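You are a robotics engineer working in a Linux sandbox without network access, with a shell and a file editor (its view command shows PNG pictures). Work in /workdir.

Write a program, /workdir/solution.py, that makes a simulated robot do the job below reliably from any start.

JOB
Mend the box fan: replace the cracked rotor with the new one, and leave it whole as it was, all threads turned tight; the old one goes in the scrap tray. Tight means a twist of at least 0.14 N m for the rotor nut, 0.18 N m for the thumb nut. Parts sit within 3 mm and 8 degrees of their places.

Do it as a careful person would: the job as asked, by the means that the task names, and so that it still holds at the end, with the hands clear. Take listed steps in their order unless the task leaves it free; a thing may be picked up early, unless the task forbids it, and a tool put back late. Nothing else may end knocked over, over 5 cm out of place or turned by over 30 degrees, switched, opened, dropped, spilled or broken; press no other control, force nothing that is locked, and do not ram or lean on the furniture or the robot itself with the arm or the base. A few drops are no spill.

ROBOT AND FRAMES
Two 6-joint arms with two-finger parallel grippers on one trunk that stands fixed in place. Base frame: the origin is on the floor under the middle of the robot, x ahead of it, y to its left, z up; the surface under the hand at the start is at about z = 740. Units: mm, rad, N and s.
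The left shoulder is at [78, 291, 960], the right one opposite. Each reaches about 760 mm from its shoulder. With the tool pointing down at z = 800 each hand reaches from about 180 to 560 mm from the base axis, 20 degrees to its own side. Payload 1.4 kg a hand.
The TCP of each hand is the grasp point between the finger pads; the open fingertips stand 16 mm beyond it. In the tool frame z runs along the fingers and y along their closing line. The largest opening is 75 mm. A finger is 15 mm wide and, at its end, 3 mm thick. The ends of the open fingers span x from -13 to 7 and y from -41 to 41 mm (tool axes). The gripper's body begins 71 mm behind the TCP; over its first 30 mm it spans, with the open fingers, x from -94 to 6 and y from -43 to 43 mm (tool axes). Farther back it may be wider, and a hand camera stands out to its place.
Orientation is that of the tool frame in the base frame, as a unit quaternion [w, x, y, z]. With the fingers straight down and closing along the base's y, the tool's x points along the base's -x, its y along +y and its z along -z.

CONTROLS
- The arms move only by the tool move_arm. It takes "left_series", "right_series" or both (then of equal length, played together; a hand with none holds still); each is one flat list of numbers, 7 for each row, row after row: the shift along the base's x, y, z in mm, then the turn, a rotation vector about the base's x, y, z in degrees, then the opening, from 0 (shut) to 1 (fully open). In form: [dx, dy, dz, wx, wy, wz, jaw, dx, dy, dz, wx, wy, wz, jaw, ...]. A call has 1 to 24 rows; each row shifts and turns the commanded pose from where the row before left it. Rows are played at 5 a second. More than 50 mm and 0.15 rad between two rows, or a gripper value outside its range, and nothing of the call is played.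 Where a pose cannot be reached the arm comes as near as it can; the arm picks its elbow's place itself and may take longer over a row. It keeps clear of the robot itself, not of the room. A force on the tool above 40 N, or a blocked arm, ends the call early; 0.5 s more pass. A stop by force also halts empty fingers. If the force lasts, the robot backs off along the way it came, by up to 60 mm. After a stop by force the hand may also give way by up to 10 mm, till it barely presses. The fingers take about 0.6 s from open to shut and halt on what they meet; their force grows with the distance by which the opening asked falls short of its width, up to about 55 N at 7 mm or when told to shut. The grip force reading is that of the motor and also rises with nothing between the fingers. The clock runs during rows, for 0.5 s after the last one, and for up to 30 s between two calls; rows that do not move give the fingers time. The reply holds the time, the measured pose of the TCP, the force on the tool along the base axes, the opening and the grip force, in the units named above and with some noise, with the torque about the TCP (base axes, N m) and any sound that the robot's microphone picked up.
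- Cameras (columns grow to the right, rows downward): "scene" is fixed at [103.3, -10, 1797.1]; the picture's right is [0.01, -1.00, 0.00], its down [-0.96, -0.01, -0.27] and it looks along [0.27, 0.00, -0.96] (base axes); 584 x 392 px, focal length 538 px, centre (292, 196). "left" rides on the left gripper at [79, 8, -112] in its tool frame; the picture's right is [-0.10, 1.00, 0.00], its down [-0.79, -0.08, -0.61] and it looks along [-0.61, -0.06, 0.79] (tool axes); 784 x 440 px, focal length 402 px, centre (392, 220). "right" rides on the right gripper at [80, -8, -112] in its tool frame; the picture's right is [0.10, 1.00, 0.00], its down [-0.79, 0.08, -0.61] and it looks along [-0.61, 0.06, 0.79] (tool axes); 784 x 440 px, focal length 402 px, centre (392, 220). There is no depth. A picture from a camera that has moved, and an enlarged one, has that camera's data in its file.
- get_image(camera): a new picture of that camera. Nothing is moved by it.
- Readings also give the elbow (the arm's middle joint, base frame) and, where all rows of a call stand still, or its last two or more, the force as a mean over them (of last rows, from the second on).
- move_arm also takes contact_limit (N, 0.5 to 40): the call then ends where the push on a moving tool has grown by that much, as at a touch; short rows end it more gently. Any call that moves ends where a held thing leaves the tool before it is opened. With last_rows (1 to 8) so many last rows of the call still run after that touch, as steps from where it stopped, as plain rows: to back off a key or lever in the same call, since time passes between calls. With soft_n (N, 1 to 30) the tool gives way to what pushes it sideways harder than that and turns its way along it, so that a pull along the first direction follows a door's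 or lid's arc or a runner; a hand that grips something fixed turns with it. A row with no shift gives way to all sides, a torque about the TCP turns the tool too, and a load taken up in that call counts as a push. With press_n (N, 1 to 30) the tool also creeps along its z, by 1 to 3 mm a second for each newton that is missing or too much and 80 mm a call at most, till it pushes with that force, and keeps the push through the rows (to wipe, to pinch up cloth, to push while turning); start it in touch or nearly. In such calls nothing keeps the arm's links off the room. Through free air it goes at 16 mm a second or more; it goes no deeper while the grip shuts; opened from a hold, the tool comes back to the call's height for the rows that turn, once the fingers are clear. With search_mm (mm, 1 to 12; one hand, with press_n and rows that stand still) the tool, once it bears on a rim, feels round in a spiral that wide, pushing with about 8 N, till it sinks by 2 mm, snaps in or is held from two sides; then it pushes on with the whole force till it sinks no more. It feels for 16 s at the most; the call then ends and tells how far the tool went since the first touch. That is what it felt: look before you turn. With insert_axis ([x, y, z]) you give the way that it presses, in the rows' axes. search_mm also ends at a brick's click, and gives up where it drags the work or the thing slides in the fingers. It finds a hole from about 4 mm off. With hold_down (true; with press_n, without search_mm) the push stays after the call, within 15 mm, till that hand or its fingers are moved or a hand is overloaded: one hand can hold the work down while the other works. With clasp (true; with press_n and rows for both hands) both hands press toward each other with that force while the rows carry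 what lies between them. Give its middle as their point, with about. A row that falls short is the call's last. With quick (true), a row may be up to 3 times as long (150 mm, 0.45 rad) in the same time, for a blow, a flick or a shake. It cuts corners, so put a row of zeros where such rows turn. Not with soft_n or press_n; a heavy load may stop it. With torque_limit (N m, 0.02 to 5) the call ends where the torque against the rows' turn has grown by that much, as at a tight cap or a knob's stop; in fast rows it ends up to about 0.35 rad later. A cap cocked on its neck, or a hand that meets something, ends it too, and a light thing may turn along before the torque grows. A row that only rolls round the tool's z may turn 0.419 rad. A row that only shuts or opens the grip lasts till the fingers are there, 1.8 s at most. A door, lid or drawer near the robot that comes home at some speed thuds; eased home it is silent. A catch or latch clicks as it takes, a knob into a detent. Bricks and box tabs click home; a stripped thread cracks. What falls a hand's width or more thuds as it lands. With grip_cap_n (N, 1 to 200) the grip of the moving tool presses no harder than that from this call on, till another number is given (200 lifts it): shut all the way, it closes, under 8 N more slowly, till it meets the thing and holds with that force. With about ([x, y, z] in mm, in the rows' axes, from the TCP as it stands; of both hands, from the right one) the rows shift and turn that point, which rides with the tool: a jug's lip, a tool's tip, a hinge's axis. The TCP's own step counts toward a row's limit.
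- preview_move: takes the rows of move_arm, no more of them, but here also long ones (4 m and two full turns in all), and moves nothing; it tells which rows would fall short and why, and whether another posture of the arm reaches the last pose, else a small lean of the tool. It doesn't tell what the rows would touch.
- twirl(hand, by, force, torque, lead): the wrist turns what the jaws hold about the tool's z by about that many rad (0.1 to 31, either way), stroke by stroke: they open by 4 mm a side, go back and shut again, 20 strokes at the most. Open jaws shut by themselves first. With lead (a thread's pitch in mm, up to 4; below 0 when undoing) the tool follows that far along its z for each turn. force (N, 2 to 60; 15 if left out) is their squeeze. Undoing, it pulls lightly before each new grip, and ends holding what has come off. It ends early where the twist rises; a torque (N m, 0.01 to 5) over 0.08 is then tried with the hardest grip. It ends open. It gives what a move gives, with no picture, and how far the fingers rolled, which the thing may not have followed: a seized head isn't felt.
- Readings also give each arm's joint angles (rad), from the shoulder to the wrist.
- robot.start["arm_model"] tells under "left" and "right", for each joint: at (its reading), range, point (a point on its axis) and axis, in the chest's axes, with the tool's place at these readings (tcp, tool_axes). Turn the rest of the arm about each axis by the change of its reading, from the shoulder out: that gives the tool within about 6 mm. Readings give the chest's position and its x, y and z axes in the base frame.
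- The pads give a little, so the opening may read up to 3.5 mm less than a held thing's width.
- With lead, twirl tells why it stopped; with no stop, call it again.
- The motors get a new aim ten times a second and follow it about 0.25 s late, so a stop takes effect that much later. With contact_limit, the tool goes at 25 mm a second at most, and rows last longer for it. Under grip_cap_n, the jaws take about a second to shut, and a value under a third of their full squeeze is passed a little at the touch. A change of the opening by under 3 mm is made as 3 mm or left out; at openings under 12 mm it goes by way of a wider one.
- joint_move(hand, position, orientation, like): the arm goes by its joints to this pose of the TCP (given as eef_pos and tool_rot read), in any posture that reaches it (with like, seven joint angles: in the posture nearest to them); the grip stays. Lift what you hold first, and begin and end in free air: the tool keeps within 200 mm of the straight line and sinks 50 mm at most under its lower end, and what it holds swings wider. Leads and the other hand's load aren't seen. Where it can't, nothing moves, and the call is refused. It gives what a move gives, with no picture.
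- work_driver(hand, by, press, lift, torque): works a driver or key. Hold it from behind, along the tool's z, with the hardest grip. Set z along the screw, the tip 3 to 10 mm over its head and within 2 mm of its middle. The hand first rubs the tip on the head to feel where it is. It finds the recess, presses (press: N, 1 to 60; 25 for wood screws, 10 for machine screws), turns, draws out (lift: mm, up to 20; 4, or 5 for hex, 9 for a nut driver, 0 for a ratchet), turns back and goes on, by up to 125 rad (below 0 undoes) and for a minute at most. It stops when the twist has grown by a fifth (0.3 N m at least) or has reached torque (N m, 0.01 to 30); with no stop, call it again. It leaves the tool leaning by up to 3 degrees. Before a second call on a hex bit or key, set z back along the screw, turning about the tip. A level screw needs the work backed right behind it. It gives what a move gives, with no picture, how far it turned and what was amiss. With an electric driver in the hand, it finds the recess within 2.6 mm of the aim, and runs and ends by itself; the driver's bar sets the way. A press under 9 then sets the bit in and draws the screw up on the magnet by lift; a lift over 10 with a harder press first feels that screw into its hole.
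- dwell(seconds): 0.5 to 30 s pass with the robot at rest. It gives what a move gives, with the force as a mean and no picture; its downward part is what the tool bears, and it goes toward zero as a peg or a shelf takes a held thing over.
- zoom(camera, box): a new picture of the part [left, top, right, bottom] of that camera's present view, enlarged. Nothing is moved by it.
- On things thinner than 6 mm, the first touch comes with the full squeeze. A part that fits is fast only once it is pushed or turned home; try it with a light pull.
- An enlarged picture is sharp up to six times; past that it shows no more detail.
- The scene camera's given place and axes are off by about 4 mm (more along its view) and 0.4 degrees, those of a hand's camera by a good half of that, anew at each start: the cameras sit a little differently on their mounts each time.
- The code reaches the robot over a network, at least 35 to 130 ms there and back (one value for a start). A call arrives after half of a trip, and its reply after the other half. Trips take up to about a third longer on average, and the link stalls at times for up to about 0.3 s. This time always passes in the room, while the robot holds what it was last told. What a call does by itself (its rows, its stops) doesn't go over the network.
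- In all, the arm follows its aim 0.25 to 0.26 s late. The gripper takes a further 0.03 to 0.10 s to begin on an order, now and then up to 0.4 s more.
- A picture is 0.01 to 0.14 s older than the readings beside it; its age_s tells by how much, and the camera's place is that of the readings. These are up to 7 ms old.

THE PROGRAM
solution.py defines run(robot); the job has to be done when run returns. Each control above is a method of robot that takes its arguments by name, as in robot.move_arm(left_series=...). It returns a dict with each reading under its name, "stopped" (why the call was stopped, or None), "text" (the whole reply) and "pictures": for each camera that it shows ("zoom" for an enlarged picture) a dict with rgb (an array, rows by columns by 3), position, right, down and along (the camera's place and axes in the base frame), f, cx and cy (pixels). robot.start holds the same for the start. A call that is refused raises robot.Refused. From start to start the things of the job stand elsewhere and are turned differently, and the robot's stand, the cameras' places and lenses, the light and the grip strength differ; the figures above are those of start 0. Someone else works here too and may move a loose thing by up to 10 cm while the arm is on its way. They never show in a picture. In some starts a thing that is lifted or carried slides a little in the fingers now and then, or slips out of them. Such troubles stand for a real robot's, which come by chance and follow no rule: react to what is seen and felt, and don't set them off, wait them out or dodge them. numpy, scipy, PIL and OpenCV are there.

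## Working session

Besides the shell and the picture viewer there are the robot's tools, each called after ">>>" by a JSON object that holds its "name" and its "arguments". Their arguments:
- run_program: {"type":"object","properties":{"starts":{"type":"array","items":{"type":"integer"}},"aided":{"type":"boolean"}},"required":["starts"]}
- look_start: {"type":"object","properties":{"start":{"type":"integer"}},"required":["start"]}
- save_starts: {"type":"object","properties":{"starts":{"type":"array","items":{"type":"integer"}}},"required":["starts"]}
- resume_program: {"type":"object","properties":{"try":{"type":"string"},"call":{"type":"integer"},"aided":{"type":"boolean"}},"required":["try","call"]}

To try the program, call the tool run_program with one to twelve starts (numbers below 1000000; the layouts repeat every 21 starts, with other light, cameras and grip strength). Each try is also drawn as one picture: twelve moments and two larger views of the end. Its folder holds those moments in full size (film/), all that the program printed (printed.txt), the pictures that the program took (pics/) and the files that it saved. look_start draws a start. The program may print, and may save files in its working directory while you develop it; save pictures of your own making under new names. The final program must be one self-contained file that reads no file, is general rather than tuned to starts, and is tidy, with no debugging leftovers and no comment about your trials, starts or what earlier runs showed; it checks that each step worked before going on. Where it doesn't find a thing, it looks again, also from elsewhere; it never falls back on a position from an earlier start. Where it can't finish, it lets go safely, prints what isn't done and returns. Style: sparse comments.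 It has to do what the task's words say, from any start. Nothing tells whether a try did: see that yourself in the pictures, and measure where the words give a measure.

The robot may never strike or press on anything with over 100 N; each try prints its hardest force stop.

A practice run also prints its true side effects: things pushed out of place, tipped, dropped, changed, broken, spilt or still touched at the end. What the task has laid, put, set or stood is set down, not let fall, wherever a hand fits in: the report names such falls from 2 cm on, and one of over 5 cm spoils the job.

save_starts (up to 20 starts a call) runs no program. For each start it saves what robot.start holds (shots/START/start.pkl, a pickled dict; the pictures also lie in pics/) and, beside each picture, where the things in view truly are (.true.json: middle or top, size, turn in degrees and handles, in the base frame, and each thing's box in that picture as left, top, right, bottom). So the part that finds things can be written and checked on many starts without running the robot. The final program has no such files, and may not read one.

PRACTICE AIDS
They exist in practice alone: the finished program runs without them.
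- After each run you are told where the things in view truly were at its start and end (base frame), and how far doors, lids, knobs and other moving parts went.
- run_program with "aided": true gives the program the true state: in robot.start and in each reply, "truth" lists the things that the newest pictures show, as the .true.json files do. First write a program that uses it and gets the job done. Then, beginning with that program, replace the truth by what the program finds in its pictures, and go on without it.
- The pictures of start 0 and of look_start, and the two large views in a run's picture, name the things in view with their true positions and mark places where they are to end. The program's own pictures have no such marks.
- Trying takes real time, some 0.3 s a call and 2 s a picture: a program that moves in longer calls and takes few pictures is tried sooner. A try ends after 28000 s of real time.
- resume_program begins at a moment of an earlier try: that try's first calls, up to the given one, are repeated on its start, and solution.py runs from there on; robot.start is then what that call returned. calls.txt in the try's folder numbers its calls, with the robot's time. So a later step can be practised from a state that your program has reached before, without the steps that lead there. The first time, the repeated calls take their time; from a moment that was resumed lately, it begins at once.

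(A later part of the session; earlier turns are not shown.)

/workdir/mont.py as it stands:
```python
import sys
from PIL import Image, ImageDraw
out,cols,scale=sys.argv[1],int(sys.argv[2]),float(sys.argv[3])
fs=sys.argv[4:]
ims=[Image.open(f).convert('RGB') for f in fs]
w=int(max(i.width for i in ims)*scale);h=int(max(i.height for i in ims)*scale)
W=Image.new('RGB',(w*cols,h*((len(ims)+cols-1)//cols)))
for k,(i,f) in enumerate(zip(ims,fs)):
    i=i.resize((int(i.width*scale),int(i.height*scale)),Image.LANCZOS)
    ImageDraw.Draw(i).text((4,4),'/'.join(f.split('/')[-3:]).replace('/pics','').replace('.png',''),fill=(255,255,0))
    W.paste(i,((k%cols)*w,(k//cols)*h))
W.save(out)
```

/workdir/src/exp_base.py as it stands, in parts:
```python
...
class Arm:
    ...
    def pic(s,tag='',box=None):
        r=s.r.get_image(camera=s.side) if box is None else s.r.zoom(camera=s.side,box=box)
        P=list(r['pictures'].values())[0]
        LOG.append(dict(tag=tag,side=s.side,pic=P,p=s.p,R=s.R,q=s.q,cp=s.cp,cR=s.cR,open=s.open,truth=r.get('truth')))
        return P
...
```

>>> {"name": "run_program", "arguments": {"starts": [8,5,10,0], "aided": true}}

```text
start 8: the program ran to its end; ended at 45 s after 48 calls; force stops 0; side effects: none; picture: runs/005_start8/film.png
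truly, at the start (base frame, mm): new rotor middle [370.0, 128.0, 751.0], turned -102.0 degrees; wire guard middle [358.0, -90.0, 807.0], turned -90.0 degrees; rotor nut middle [358.0, -90.0, 792.0], turned -90.0 degrees; thumb nut middle [301.0, -33.0, 813.0], turned -90.0 degrees; thumb nut middle [415.0, -33.0, 813.0], turned -90.0 degrees; thumb nut middle [301.0, -147.0, 813.0], turned -90.0 degrees; thumb nut middle [415.0, -147.0, 813.0], turned -90.0 degrees; cracked rotor middle [358.0, -90.0, 773.0], turned -90.0 degrees; scrap tray top [418.0, -390.0, 744.0], turned -90.0 degrees; box fan case middle [358.0, -90.0, 781.0], turned -90.0 degrees; scrap tray middle [418.0, -390.0, 757.0], turned -90.0 degrees; box fan leaflet middle [629.0, 19.0, 873.0], turned -86.0 degrees
truly, at the end (base frame, mm): new rotor middle [370.0, 128.0, 751.0], turned -102.0 degrees; wire guard middle [358.0, -90.0, 807.0], turned -90.0 degrees; rotor nut middle [358.0, -90.0, 792.0], turned -90.0 degrees; thumb nut middle [301.0, -33.0, 813.0], turned -90.0 degrees; thumb nut middle [415.0, -33.0, 813.0], turned -90.0 degrees; thumb nut middle [301.0, -147.0, 813.0], turned -90.0 degrees; thumb nut middle [415.0, -147.0, 813.0], turned -90.0 degrees; cracked rotor middle [358.0, -90.0, 773.0], turned -90.0 degrees; scrap tray top [418.0, -390.0, 744.0], turned -90.0 degrees; scrap tray middle [418.0, -390.0, 757.0], turned -90.0 degrees; box fan case middle [358.0, -90.0, 781.0], turned -90.0 degrees

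start 5: the program ran to its end; ended at 44 s after 48 calls; force stops 0; side effects: none; picture: runs/005_start5/film.png
truly, at the start (base frame, mm): new rotor middle [416.0, 127.0, 751.0], turned 66.0 degrees; wire guard middle [408.0, -40.0, 807.0], turned -90.0 degrees; rotor nut middle [408.0, -40.0, 792.0], turned -90.0 degrees; thumb nut middle [351.0, 17.0, 813.0], turned -90.0 degrees; thumb nut middle [465.0, 17.0, 813.0], turned -90.0 degrees; thumb nut middle [351.0, -97.0, 813.0], turned -90.0 degrees; thumb nut middle [465.0, -97.0, 813.0], turned -90.0 degrees; cracked rotor middle [408.0, -40.0, 773.0], turned -90.0 degrees; scrap tray top [468.0, -340.0, 744.0], turned -90.0 degrees; box fan case middle [408.0, -40.0, 781.0], turned -90.0 degrees; scrap tray middle [468.0, -340.0, 757.0], turned -90.0 degrees
truly, at the end (base frame, mm): new rotor middle [416.0, 127.0, 751.0], turned 66.0 degrees; wire guard middle [408.0, -40.0, 807.0], turned -90.0 degrees; rotor nut middle [408.0, -40.0, 792.0], turned -90.0 degrees; thumb nut middle [351.0, 17.0, 813.0], turned -90.0 degrees; thumb nut middle [465.0, 17.0, 813.0], turned -90.0 degrees; thumb nut middle [351.0, -97.0, 813.0], turned -90.0 degrees; thumb nut middle [465.0, -97.0, 813.0], turned -90.0 degrees; cracked rotor middle [408.0, -40.0, 773.0], turned -90.0 degrees; scrap tray top [468.0, -340.0, 744.0], turned -90.0 degrees; scrap tray middle [468.0, -340.0, 757.0], turned -90.0 degrees; box fan case middle [408.0, -40.0, 781.0], turned -90.0 degrees

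start 10: the program ran to its end; ended at 46 s after 48 calls; force stops 0; side effects: none; picture: runs/005_start10/film.png
truly, at the start (base frame, mm): new rotor middle [425.0, 189.0, 751.0], turned 64.0 degrees; wire guard middle [358.0, 10.0, 807.0], turned -90.0 degrees; rotor nut middle [358.0, 10.0, 792.0], turned -90.0 degrees; thumb nut middle [301.0, 67.0, 813.0], turned -90.0 degrees; thumb nut middle [415.0, 67.0, 813.0], turned -90.0 degrees; thumb nut middle [301.0, -47.0, 813.0], turned -90.0 degrees; thumb nut middle [415.0, -47.0, 813.0], turned -90.0 degrees; cracked rotor middle [358.0, 10.0, 773.0], turned -90.0 degrees; scrap tray top [418.0, -290.0, 744.0], turned -90.0 degrees; box fan case middle [358.0, 10.0, 781.0], turned -90.0 degrees; scrap tray middle [418.0, -290.0, 757.0], turned -90.0 degrees; box fan leaflet middle [674.0, -60.0, 873.0], turned -97.0 degrees
truly, at the end (base frame, mm): new rotor middle [425.0, 189.0, 751.0], turned 64.0 degrees; wire guard middle [358.0, 10.0, 807.0], turned -90.0 degrees; rotor nut middle [358.0, 10.0, 792.0], turned -90.0 degrees; thumb nut middle [301.0, 67.0, 813.0], turned -90.0 degrees; thumb nut middle [415.0, 67.0, 813.0], turned -90.0 degrees; thumb nut middle [301.0, -47.0, 813.0], turned -90.0 degrees; thumb nut middle [415.0, -47.0, 813.0], turned -90.0 degrees; cracked rotor middle [358.0, 10.0, 773.0], turned -90.0 degrees; scrap tray top [418.0, -290.0, 744.0], turned -90.0 degrees; scrap tray middle [418.0, -290.0, 757.0], turned -90.0 degrees; box fan case middle [358.0, 10.0, 781.0], turned -90.0 degrees

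start 0: the program ran to its end; ended at 46 s after 48 calls; force stops 0; side effects: none; picture: runs/005_start0/film.png
truly, at the start (base frame, mm): new rotor middle [364.0, 324.0, 751.0], turned -42.0 degrees; wire guard middle [358.0, 10.0, 807.0], turned -90.0 degrees; rotor nut middle [358.0, 10.0, 792.0], turned -90.0 degrees; thumb nut middle [301.0, 67.0, 813.0], turned -90.0 degrees; thumb nut middle [415.0, 67.0, 813.0], turned -90.0 degrees; thumb nut middle [301.0, -47.0, 813.0], turned -90.0 degrees; thumb nut middle [415.0, -47.0, 813.0], turned -90.0 degrees; cracked rotor middle [358.0, 10.0, 773.0], turned -90.0 degrees; scrap tray top [418.0, -290.0, 744.0], turned -90.0 degrees; box fan case middle [358.0, 10.0, 781.0], turned -90.0 degrees; scrap tray middle [418.0, -290.0, 757.0], turned -90.0 degrees; box fan leaflet middle [663.0, 91.0, 873.0], turned -76.0 degrees
truly, at the end (base frame, mm): new rotor middle [364.0, 324.0, 751.0], turned -42.0 degrees; wire guard middle [358.0, 10.0, 807.0], turned -90.0 degrees; rotor nut middle [358.0, 10.0, 792.0], turned -90.0 degrees; thumb nut middle [301.0, 67.0, 813.0], turned -90.0 degrees; thumb nut middle [415.0, 67.0, 813.0], turned -90.0 degrees; thumb nut middle [301.0, -47.0, 813.0], turned -90.0 degrees; thumb nut middle [415.0, -47.0, 813.0], turned -90.0 degrees; cracked rotor middle [358.0, 10.0, 773.0], turned -90.0 degrees; scrap tray top [418.0, -290.0, 744.0], turned -90.0 degrees; scrap tray middle [418.0, -290.0, 757.0], turned -90.0 degrees; box fan case middle [358.0, 10.0, 781.0], turned -90.0 degrees
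```

```bash
cd /workdir; python3 mont.py view/a.png 2 1.4 runs/005_start{8,5,10,0}/pics/*_zoom.png
```

```text
(no output)
```

View /workdir/view/a.png

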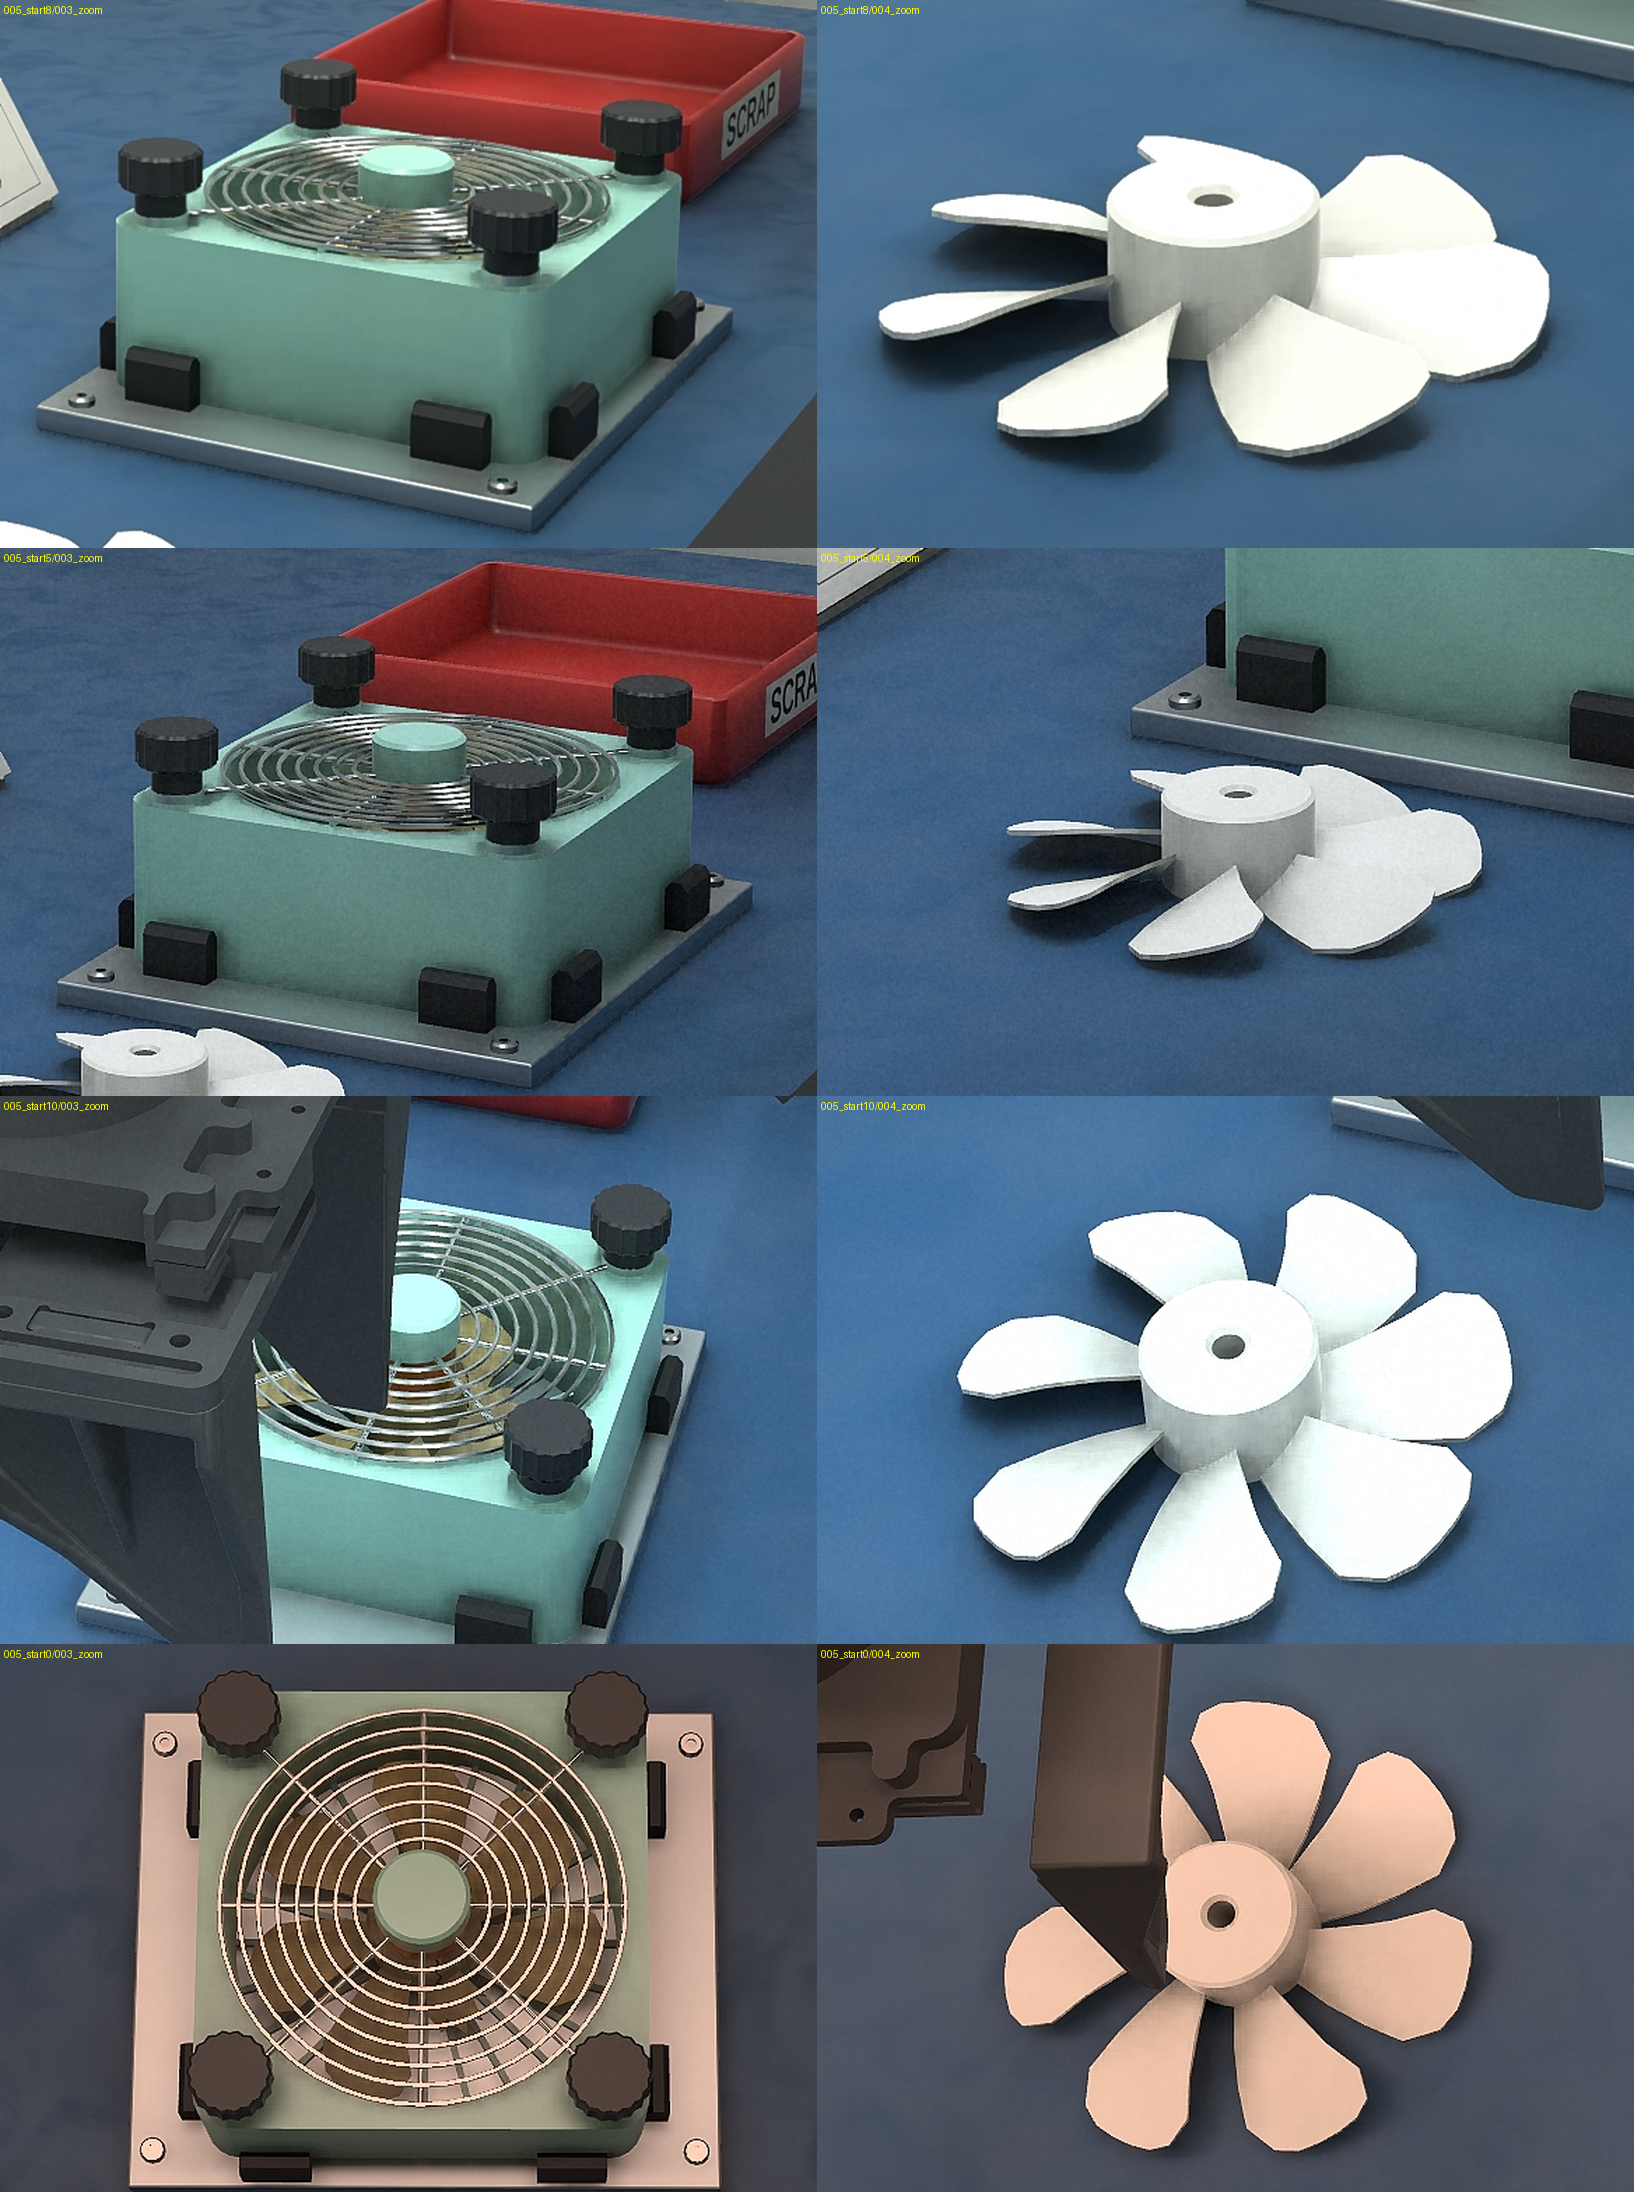

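```bash
cd /workdir
python3 - <<'EOF'
import pickle,numpy as np,cv2
np.set_printoptions(precision=2,suppress=True,linewidth=200)
for s in range(0,40,3):
    d=pickle.load(open(f'shots/{s}/start.pkl','rb'))
    for c in ['left','right','scene']:
        im=cv2.GaussianBlur(d['pictures'][c]['rgb'].astype(np.float32),(0,0),1.2)+1
        l=np.log(im); gr=l[...,1]-l[...,0]; gb=l[...,1]-l[...,2]; v=im.mean(2)
        blue=(gb<-0.15)&(gr>0.1)&(v>30)
        t=np.median(im[blue],0) if blue.sum()>100 else np.ones(3)
        green=(gr>0.12)&(gb>-0.06)&(v>70)
        g=np.median(im[green],0) if green.sum()>10 else np.ones(3)
        dark=np.median(im[330:400,150:250].reshape(-1,3),0)
        w=np.median(im[v>np.percentile(v,99)],0)
        f=lambda x:np.array([x.mean(),np.log(x[1]/x[0]),np.log(x[1]/x[2])])
        print(s,c,'table',f(t),'green',f(g),'fing',f(dark),'white',f(w))
EOF
```

```text
0 left table [116.29   0.42  -0.29] green [130.92   0.26   0.04] fing [46.43  0.07 -0.04] white [255.14   0.    -0.  ]
0 right table [81.73  0.42 -0.34] green [120.19   0.27   0.06] fing [37.56  0.08 -0.03] white [201.74   0.03  -0.  ]
0 scene table [68.78  0.19 -0.19] green [1. 0. 0.] fing [58.25 -0.22  0.11] white [218.68  -0.18   0.13]
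3 left table [114.8    0.46  -0.31] green [132.71   0.22   0.03] fing [43.72  0.12 -0.06] white [255.22   0.    -0.  ]
3 right table [121.12   0.35  -0.29] green [144.54   0.28   0.08] fing [59.94  0.07  0.  ] white [255.67   0.     0.  ]
3 scene table [91.16  0.32 -0.27] green [134.39   0.22   0.08] fing [65.09  0.03 -0.03] white [255.83   0.    -0.  ]
6 left table [131.64   0.37  -0.21] green [139.75   0.25   0.15] fing [49.3   0.04  0.04] white [255.63   0.     0.  ]
6 right table [116.66   0.3   -0.23] green [153.28   0.2    0.15] fing [46.64 -0.01  0.07] white [255.77  -0.     0.  ]
6 scene table [120.26   0.41  -0.23] green [130.14   0.26   0.13] fing [115.43   0.37  -0.23] white [247.39  -0.01   0.07]
9 left table [92.08  0.41 -0.25] green [109.33   0.23   0.1 ] fing [35.46  0.04  0.02] white [234.56   0.01   0.03]
9 right table [76.33  0.4  -0.26] green [114.36   0.26   0.12] fing [36.57  0.06  0.05] white [221.36   0.03   0.05]
9 scene table [81.93  0.45 -0.28] green [106.74   0.27   0.12] fing [94.93  0.39 -0.26] white [215.71   0.02   0.05]
12 left table [103.76   0.41  -0.27] green [131.4    0.24   0.09] fing [49.37  0.02  0.02] white [241.78   0.     0.03]
12 right table [102.08   0.35  -0.28] green [140.38   0.24   0.08] fing [59.35  0.02  0.02] white [252.31   0.     0.02]
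12 scene table [107.72   0.42  -0.27] green [130.86   0.2    0.11] fing [72.34  0.01  0.02] white [255.47   0.     0.  ]
15 left table [97.1   0.44 -0.29] green [106.75   0.35   0.05] fing [31.88  0.15 -0.08] white [229.1    0.04  -0.  ]
15 right table [95.25  0.4  -0.26] green [103.73   0.28   0.09] fing [36.96  0.1  -0.01] white [211.05   0.03   0.01]
15 scene table [101.8    0.39  -0.24] green [112.96   0.2    0.07] fing [102.99   0.26  -0.19] white [254.92   0.     0.  ]
18 left table [96.22  0.38 -0.24] green [97.55  0.23  0.09] fing [31.06  0.07 -0.01] white [232.63   0.01   0.02]
18 right table [86.78  0.3  -0.22] green [115.77   0.23   0.15] fing [35.35  0.04  0.04] white [242.93  -0.01   0.05]
18 scene table [85.5   0.36 -0.24] green [98.68  0.22  0.14] fing [103.18   0.24  -0.2 ] white [232.54  -0.03   0.03]
21 left table [100.53   0.36  -0.22] green [124.7    0.22   0.12] fing [32.66  0.03  0.03] white [248.13  -0.01   0.03]
21 right table [90.93  0.36 -0.2 ] green [129.51   0.23   0.17] fing [28.12  0.04  0.11] white [225.72  -0.02   0.12]
21 scene table [76.8   0.35 -0.23] green [101.19   0.23   0.16] fing [51.34  0.    0.04] white [249.69  -0.     0.02]
24 left table [95.26  0.46 -0.31] green [114.34   0.27   0.07] fing [35.56  0.11 -0.06] white [231.2    0.03  -0.  ]
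24 right table [81.96  0.31 -0.27] green [104.85   0.23   0.1 ] fing [38.04  0.01  0.03] white [224.74  -0.04   0.03]
24 scene table [84.83  0.36 -0.27] green [114.18   0.23   0.09] fing [68.97  0.02 -0.03] white [255.76   0.    -0.  ]
27 left table [89.    0.36 -0.29] green [112.04   0.24   0.05] fing [41.85  0.04 -0.04] white [219.2    0.     0.01]
27 right table [77.67  0.4  -0.34] green [128.08   0.28   0.05] fing [41.86  0.08 -0.07] white [218.19   0.01  -0.01]
27 scene table [95.53  0.42 -0.33] green [109.65   0.27   0.05] fing [90.92  0.4  -0.33] white [204.44  -0.     0.01]
30 left table [156.24   0.45  -0.29] green [155.08   0.26   0.04] fing [55.62  0.12 -0.08] white [255.71   0.     0.  ]
30 right table [98.92  0.38 -0.28] green [129.6    0.27   0.12] fing [41.18  0.06  0.02] white [255.67  -0.     0.  ]
30 scene table [110.19   0.46  -0.31] green [126.2    0.26   0.05] fing [129.67   0.38  -0.29] white [254.87   0.    -0.  ]
33 left table [90.32  0.42 -0.28] green [107.87   0.27   0.1 ] fing [34.73  0.05 -0.01] white [216.6    0.01   0.04]
33 right table [92.97  0.36 -0.3 ] green [118.09   0.27   0.08] fing [42.93  0.06 -0.02] white [246.49   0.01   0.01]
33 scene table [98.58  0.41 -0.28] green [109.65   0.33   0.08] fing [86.87  0.43 -0.29] white [209.81   0.01   0.04]
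36 left table [102.9    0.44  -0.23] green [106.19   0.25   0.09] fing [30.54  0.16 -0.04] white [237.74   0.04   0.01]
36 right table [102.88   0.32  -0.23] green [114.44   0.26   0.14] fing [29.5   0.04  0.02] white [232.72   0.01   0.04]
36 scene table [67.25  0.31 -0.21] green [92.39  0.18  0.18] fing [60.48  0.17 -0.14] white [221.72  -0.07   0.06]
39 left table [102.53   0.41  -0.28] green [104.32   0.26   0.06] fing [29.51  0.12 -0.09] white [237.06  -0.     0.02]
39 right table [101.32   0.43  -0.36] green [131.96   0.28  -0.  ] fing [37.82  0.17 -0.09] white [253.32   0.02  -0.  ]
39 scene table [101.58   0.43  -0.33] green [120.08   0.18  -0.01] fing [119.9    0.33  -0.27] white [255.02   0.    -0.  ]
```

```bash
cd /workdir; cat > src/v0.py <<'EOF'
import numpy as np, cv2
from scipy.spatial.transform import Rotation as Rot
UP=np.array([0.,0,1])
def rot(v): return Rot.from_rotvec(v).as_matrix()
def soft(x,at,width): return 1/(1+np.exp(np.clip((at-x)/width,-30,30)))
def colours(c):
    l=np.log(np.maximum(c,0)+3.0)
    return c.mean(-1),l[...,1]-l[...,0],l[...,1]-l[...,2]
def is_green(c):
    v,gr,gb=colours(c); return soft(gb,-0.04,0.02)*soft(gr,0.14,0.025)*soft(v,45,6)
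def is_blue(c):
    v,gr,gb=colours(c); return soft(-gb,0.15,0.025)*soft(gr,0.17,0.03)
def is_dark(c):
    v,gr,gb=colours(c); return soft(-v,-85,8)*soft(-gr,-0.2,0.03)*soft(gb,-0.17,0.03)*soft(gr,-0.12,0.03)
def is_pale(c):
    v,gr,gb=colours(c); return soft(v,80,10)*soft(-gr,-0.22,0.03)*soft(gb,-0.17,0.025)*soft(gr,-0.12,0.03)
def anything(c): return np.ones(c.shape[:-1])
def other(f): return lambda c:1-f(c)
class View:
    def __init__(s,pic,gain=None):
        rgb=pic['rgb'].astype(np.float32)
        if gain is None:
            sm=cv2.blur(rgb,(5,5))[::4,::4]; v,gr,gb=colours(sm)
            m=(gb<-0.14)&(gr>0.12)&(v>40)
            gain=np.array([67.,100,132])/np.median(sm[m],0)
        s.gain=gain; s.rgb=pic['rgb']; s.img=rgb*gain.astype(np.float32)
        s.p=np.array(pic['position'],float); 
        u,_,vt=np.linalg.svd(np.array([pic['right'],pic['down'],pic['along']]).T); s.R=u@vt
        s.f=pic['f']; s.c=np.array([pic['cx'],pic['cy']])-0.5; s.h,s.w=rgb.shape[:2]
    def project(s,X):
        d=(np.asarray(X,float)-s.p)@s.R
        return d[...,:2]/np.maximum(d[...,2:],1)*s.f+s.c
    def on_plane(s,uv,z):
        uv=np.asarray(uv,float)
        d=np.concatenate([(uv-s.c)/s.f,np.ones(uv.shape[:-1]+(1,))],-1)@s.R.T
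        return s.p+d*((z-s.p[2])/d[...,2:])
    def sample(s,uv,img=None):
        uv=uv.astype(np.float32)
        return cv2.remap(s.img if img is None else img,uv[...,0],uv[...,1],cv2.INTER_LINEAR,borderMode=cv2.BORDER_REPLICATE)
EOF
cat > dev.py <<'EOF'
import sys,pickle,glob,json
sys.path.insert(0,'src')
import numpy as np,cv2
from PIL import Image
np.set_printoptions(precision=2,suppress=True,linewidth=170)
def save(ims,out='view/a.png',cols=2,scale=1):
    ims=[cv2.resize(i,None,fx=scale,fy=scale,interpolation=cv2.INTER_AREA if scale<1 else cv2.INTER_CUBIC) if scale!=1 else i for i in ims]
    h=max(i.shape[0] for i in ims);w=max(i.shape[1] for i in ims)
    W=np.zeros((h*((len(ims)+cols-1)//cols),w*cols,3),np.uint8)
    for k,i in enumerate(ims): W[(k//cols)*h:(k//cols)*h+i.shape[0],(k%cols)*w:(k%cols)*w+i.shape[1]]=i
    Image.fromarray(W).save(out)
def dots(im,uv,col,sc=1,r=1):
    for u in np.atleast_2d(uv):
        if np.all(np.abs(u)<1e4): cv2.circle(im,(int(((u[0]+.5)*sc-.5)*16),int(((u[1]+.5)*sc-.5)*16)),int(r*16),col,-1,cv2.LINE_AA,4)
def big(rgb,sc): return cv2.resize(rgb,None,fx=sc,fy=sc,interpolation=cv2.INTER_CUBIC)
EOF
python3 - <<'EOF'
from dev import *
from v0 import *
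L=pickle.load(open('runs/005_start0/log.pkl','rb'))
v=View(L[0]['pic']); c=np.array([358,10,0])
k=1/1.4
def P(u,v_): return np.array([u*k,(v_-1644)*k])
print('plate',v.on_plane([P(145,1714),P(712,1714),P(718,2186),P(130,2186)],748)-c)
print('screws',v.on_plane([P(165,1743),P(690,1743),P(696,2150),P(152,2150)],750)-c)
print('case',v.on_plane([P(420,1692),P(198,1900),P(650,1900),P(420,2130)],800)-c)
print('ring',v.on_plane([P(420,1711),P(220,1905),P(626,1905),P(420,2106)],802)-c)
print('rings',v.on_plane([P(x,1905) for x in (220,238,256,275,294,313,332,352)],802)-c)
print('knob',v.on_plane([P(374,1897),P(470,1897)],814)-c)
print('nuts',v.on_plane([P(239,1710),P(607,1710),P(231,2071),P(612,2071)],823)-c)
print('blocks',v.on_plane([P(189,1762),P(189,1836),P(665,1762),P(665,1836),P(240,2180),P(311,2180),P(537,2180),P(607,2180)],760)-c)
ims=[]
for s in (8,0):
  L=pickle.load(open(f'runs/005_start{s}/log.pkl','rb'))
  for e in [e for e in L if e['tag']=='fan'][::4]:
    v=View(e['pic']); im=cv2.GaussianBlur(v.img,(0,0),1)
    m=is_green(im)[...,None]*[0,255,0]+is_blue(im)[...,None]*[0,0,200]+is_dark(im)[...,None]*[160,0,0]+is_pale(im)[...,None]*[230,230,230]
    ims+=[v.rgb,np.clip(m,0,255).astype(np.uint8)]
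save(ims,cols=4,scale=.55)
EOF
```

```text
plate [[ 79.65  90.83 748.  ]
 [ 80.87 -99.23 748.  ]
 [-78.57 -98.97 748.  ]
 [-79.78  90.33 748.  ]]
screws [[ 68.9   83.6  750.  ]
 [ 70.03 -91.6  750.  ]
 [-67.26 -91.89 750.  ]
 [-68.38  83.43 750.  ]]
case [[ 71.01  -2.2  800.  ]
 [  2.02  66.67 800.  ]
 [  2.93 -75.03 800.  ]
 [-70.54  -3.69 800.  ]]
ring [[ 64.    -2.3  802.  ]
 [ -0.07  59.57 802.  ]
 [  0.75 -67.4  802.  ]
 [-63.44  -3.64 802.  ]]
rings [[ -0.07  59.57 802.  ]
 [ -0.03  53.94 802.  ]
 [  0.    48.31 802.  ]
 [  0.04  42.37 802.  ]
 [  0.08  36.43 802.  ]
 [  0.12  30.49 802.  ]
 [  0.16  24.55 802.  ]
 [  0.2   18.29 802.  ]]
knob [[ -0.28  11.07 814.  ]
 [ -0.09 -18.61 814.  ]]
nuts [[ 57.24  53.68 823.  ]
 [ 57.98 -60.9  823.  ]
 [-57.12  53.17 823.  ]
 [-56.38 -61.83 823.  ]]
blocks [[ 59.3   74.48 760.  ]
 [ 33.96  73.73 760.  ]
 [ 60.31 -82.59 760.  ]
 [ 34.96 -82.34 760.  ]
 [-79.63  54.11 760.  ]
 [-79.49  31.5  760.  ]
 [-79.03 -40.46 760.  ]
 [-78.88 -62.75 760.  ]]
```

View /workdir/view/a.png

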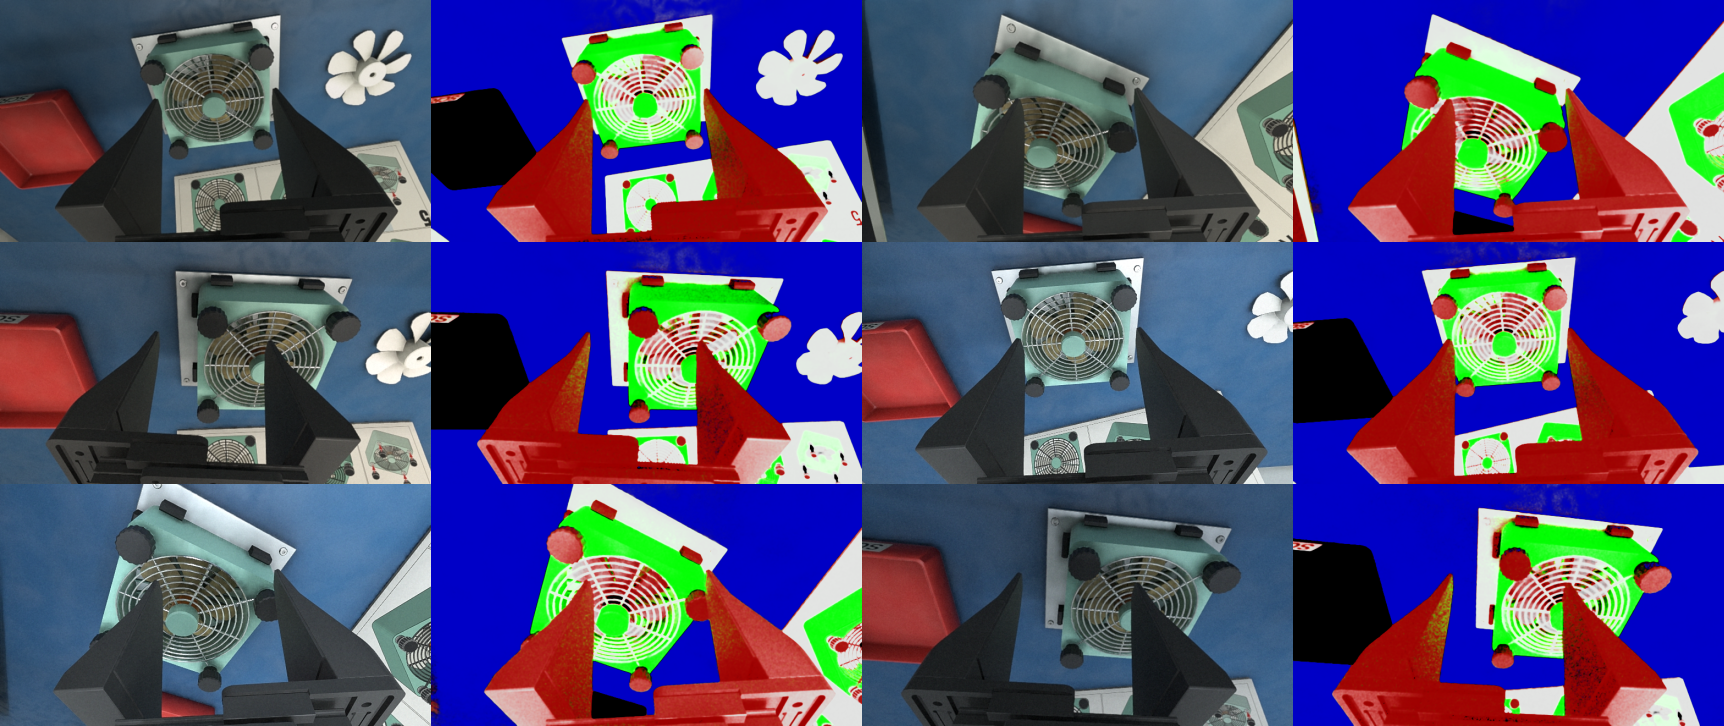

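```bash
cd /workdir; python3 - <<'EOF'
from dev import *
from v0 import *
ims=[]
L=pickle.load(open(f'runs/005_start10/log.pkl','rb'))
F=[e for e in L if e['tag']=='fingers']
for e in F: print(e['side'],e['open'])
def gam(x): return (255*(x/255.)**0.55).astype(np.uint8)
for e in (F[0],F[2]):
    im=big(gam(e['pic']['rgb'])[130:440,60:770],2)
    v=View(e['pic'])
    for sg in (-1,1):
      for x in (-13,-8,0,7):
        for z in (0,8,16):
            u=v.project(e['p']+e['R']@[x,sg*e['open']/2,z]); dots(im,u-[60,130],(255,0,0) if z<16 else (255,255,0),2,1.5)
    ims.append(im)
save(ims,cols=1)
EOF
```

```text
left 75.0
left 45.0
left 25.0
left 0.0
right 75.0
right 45.0
right 25.0
right 0.0
```

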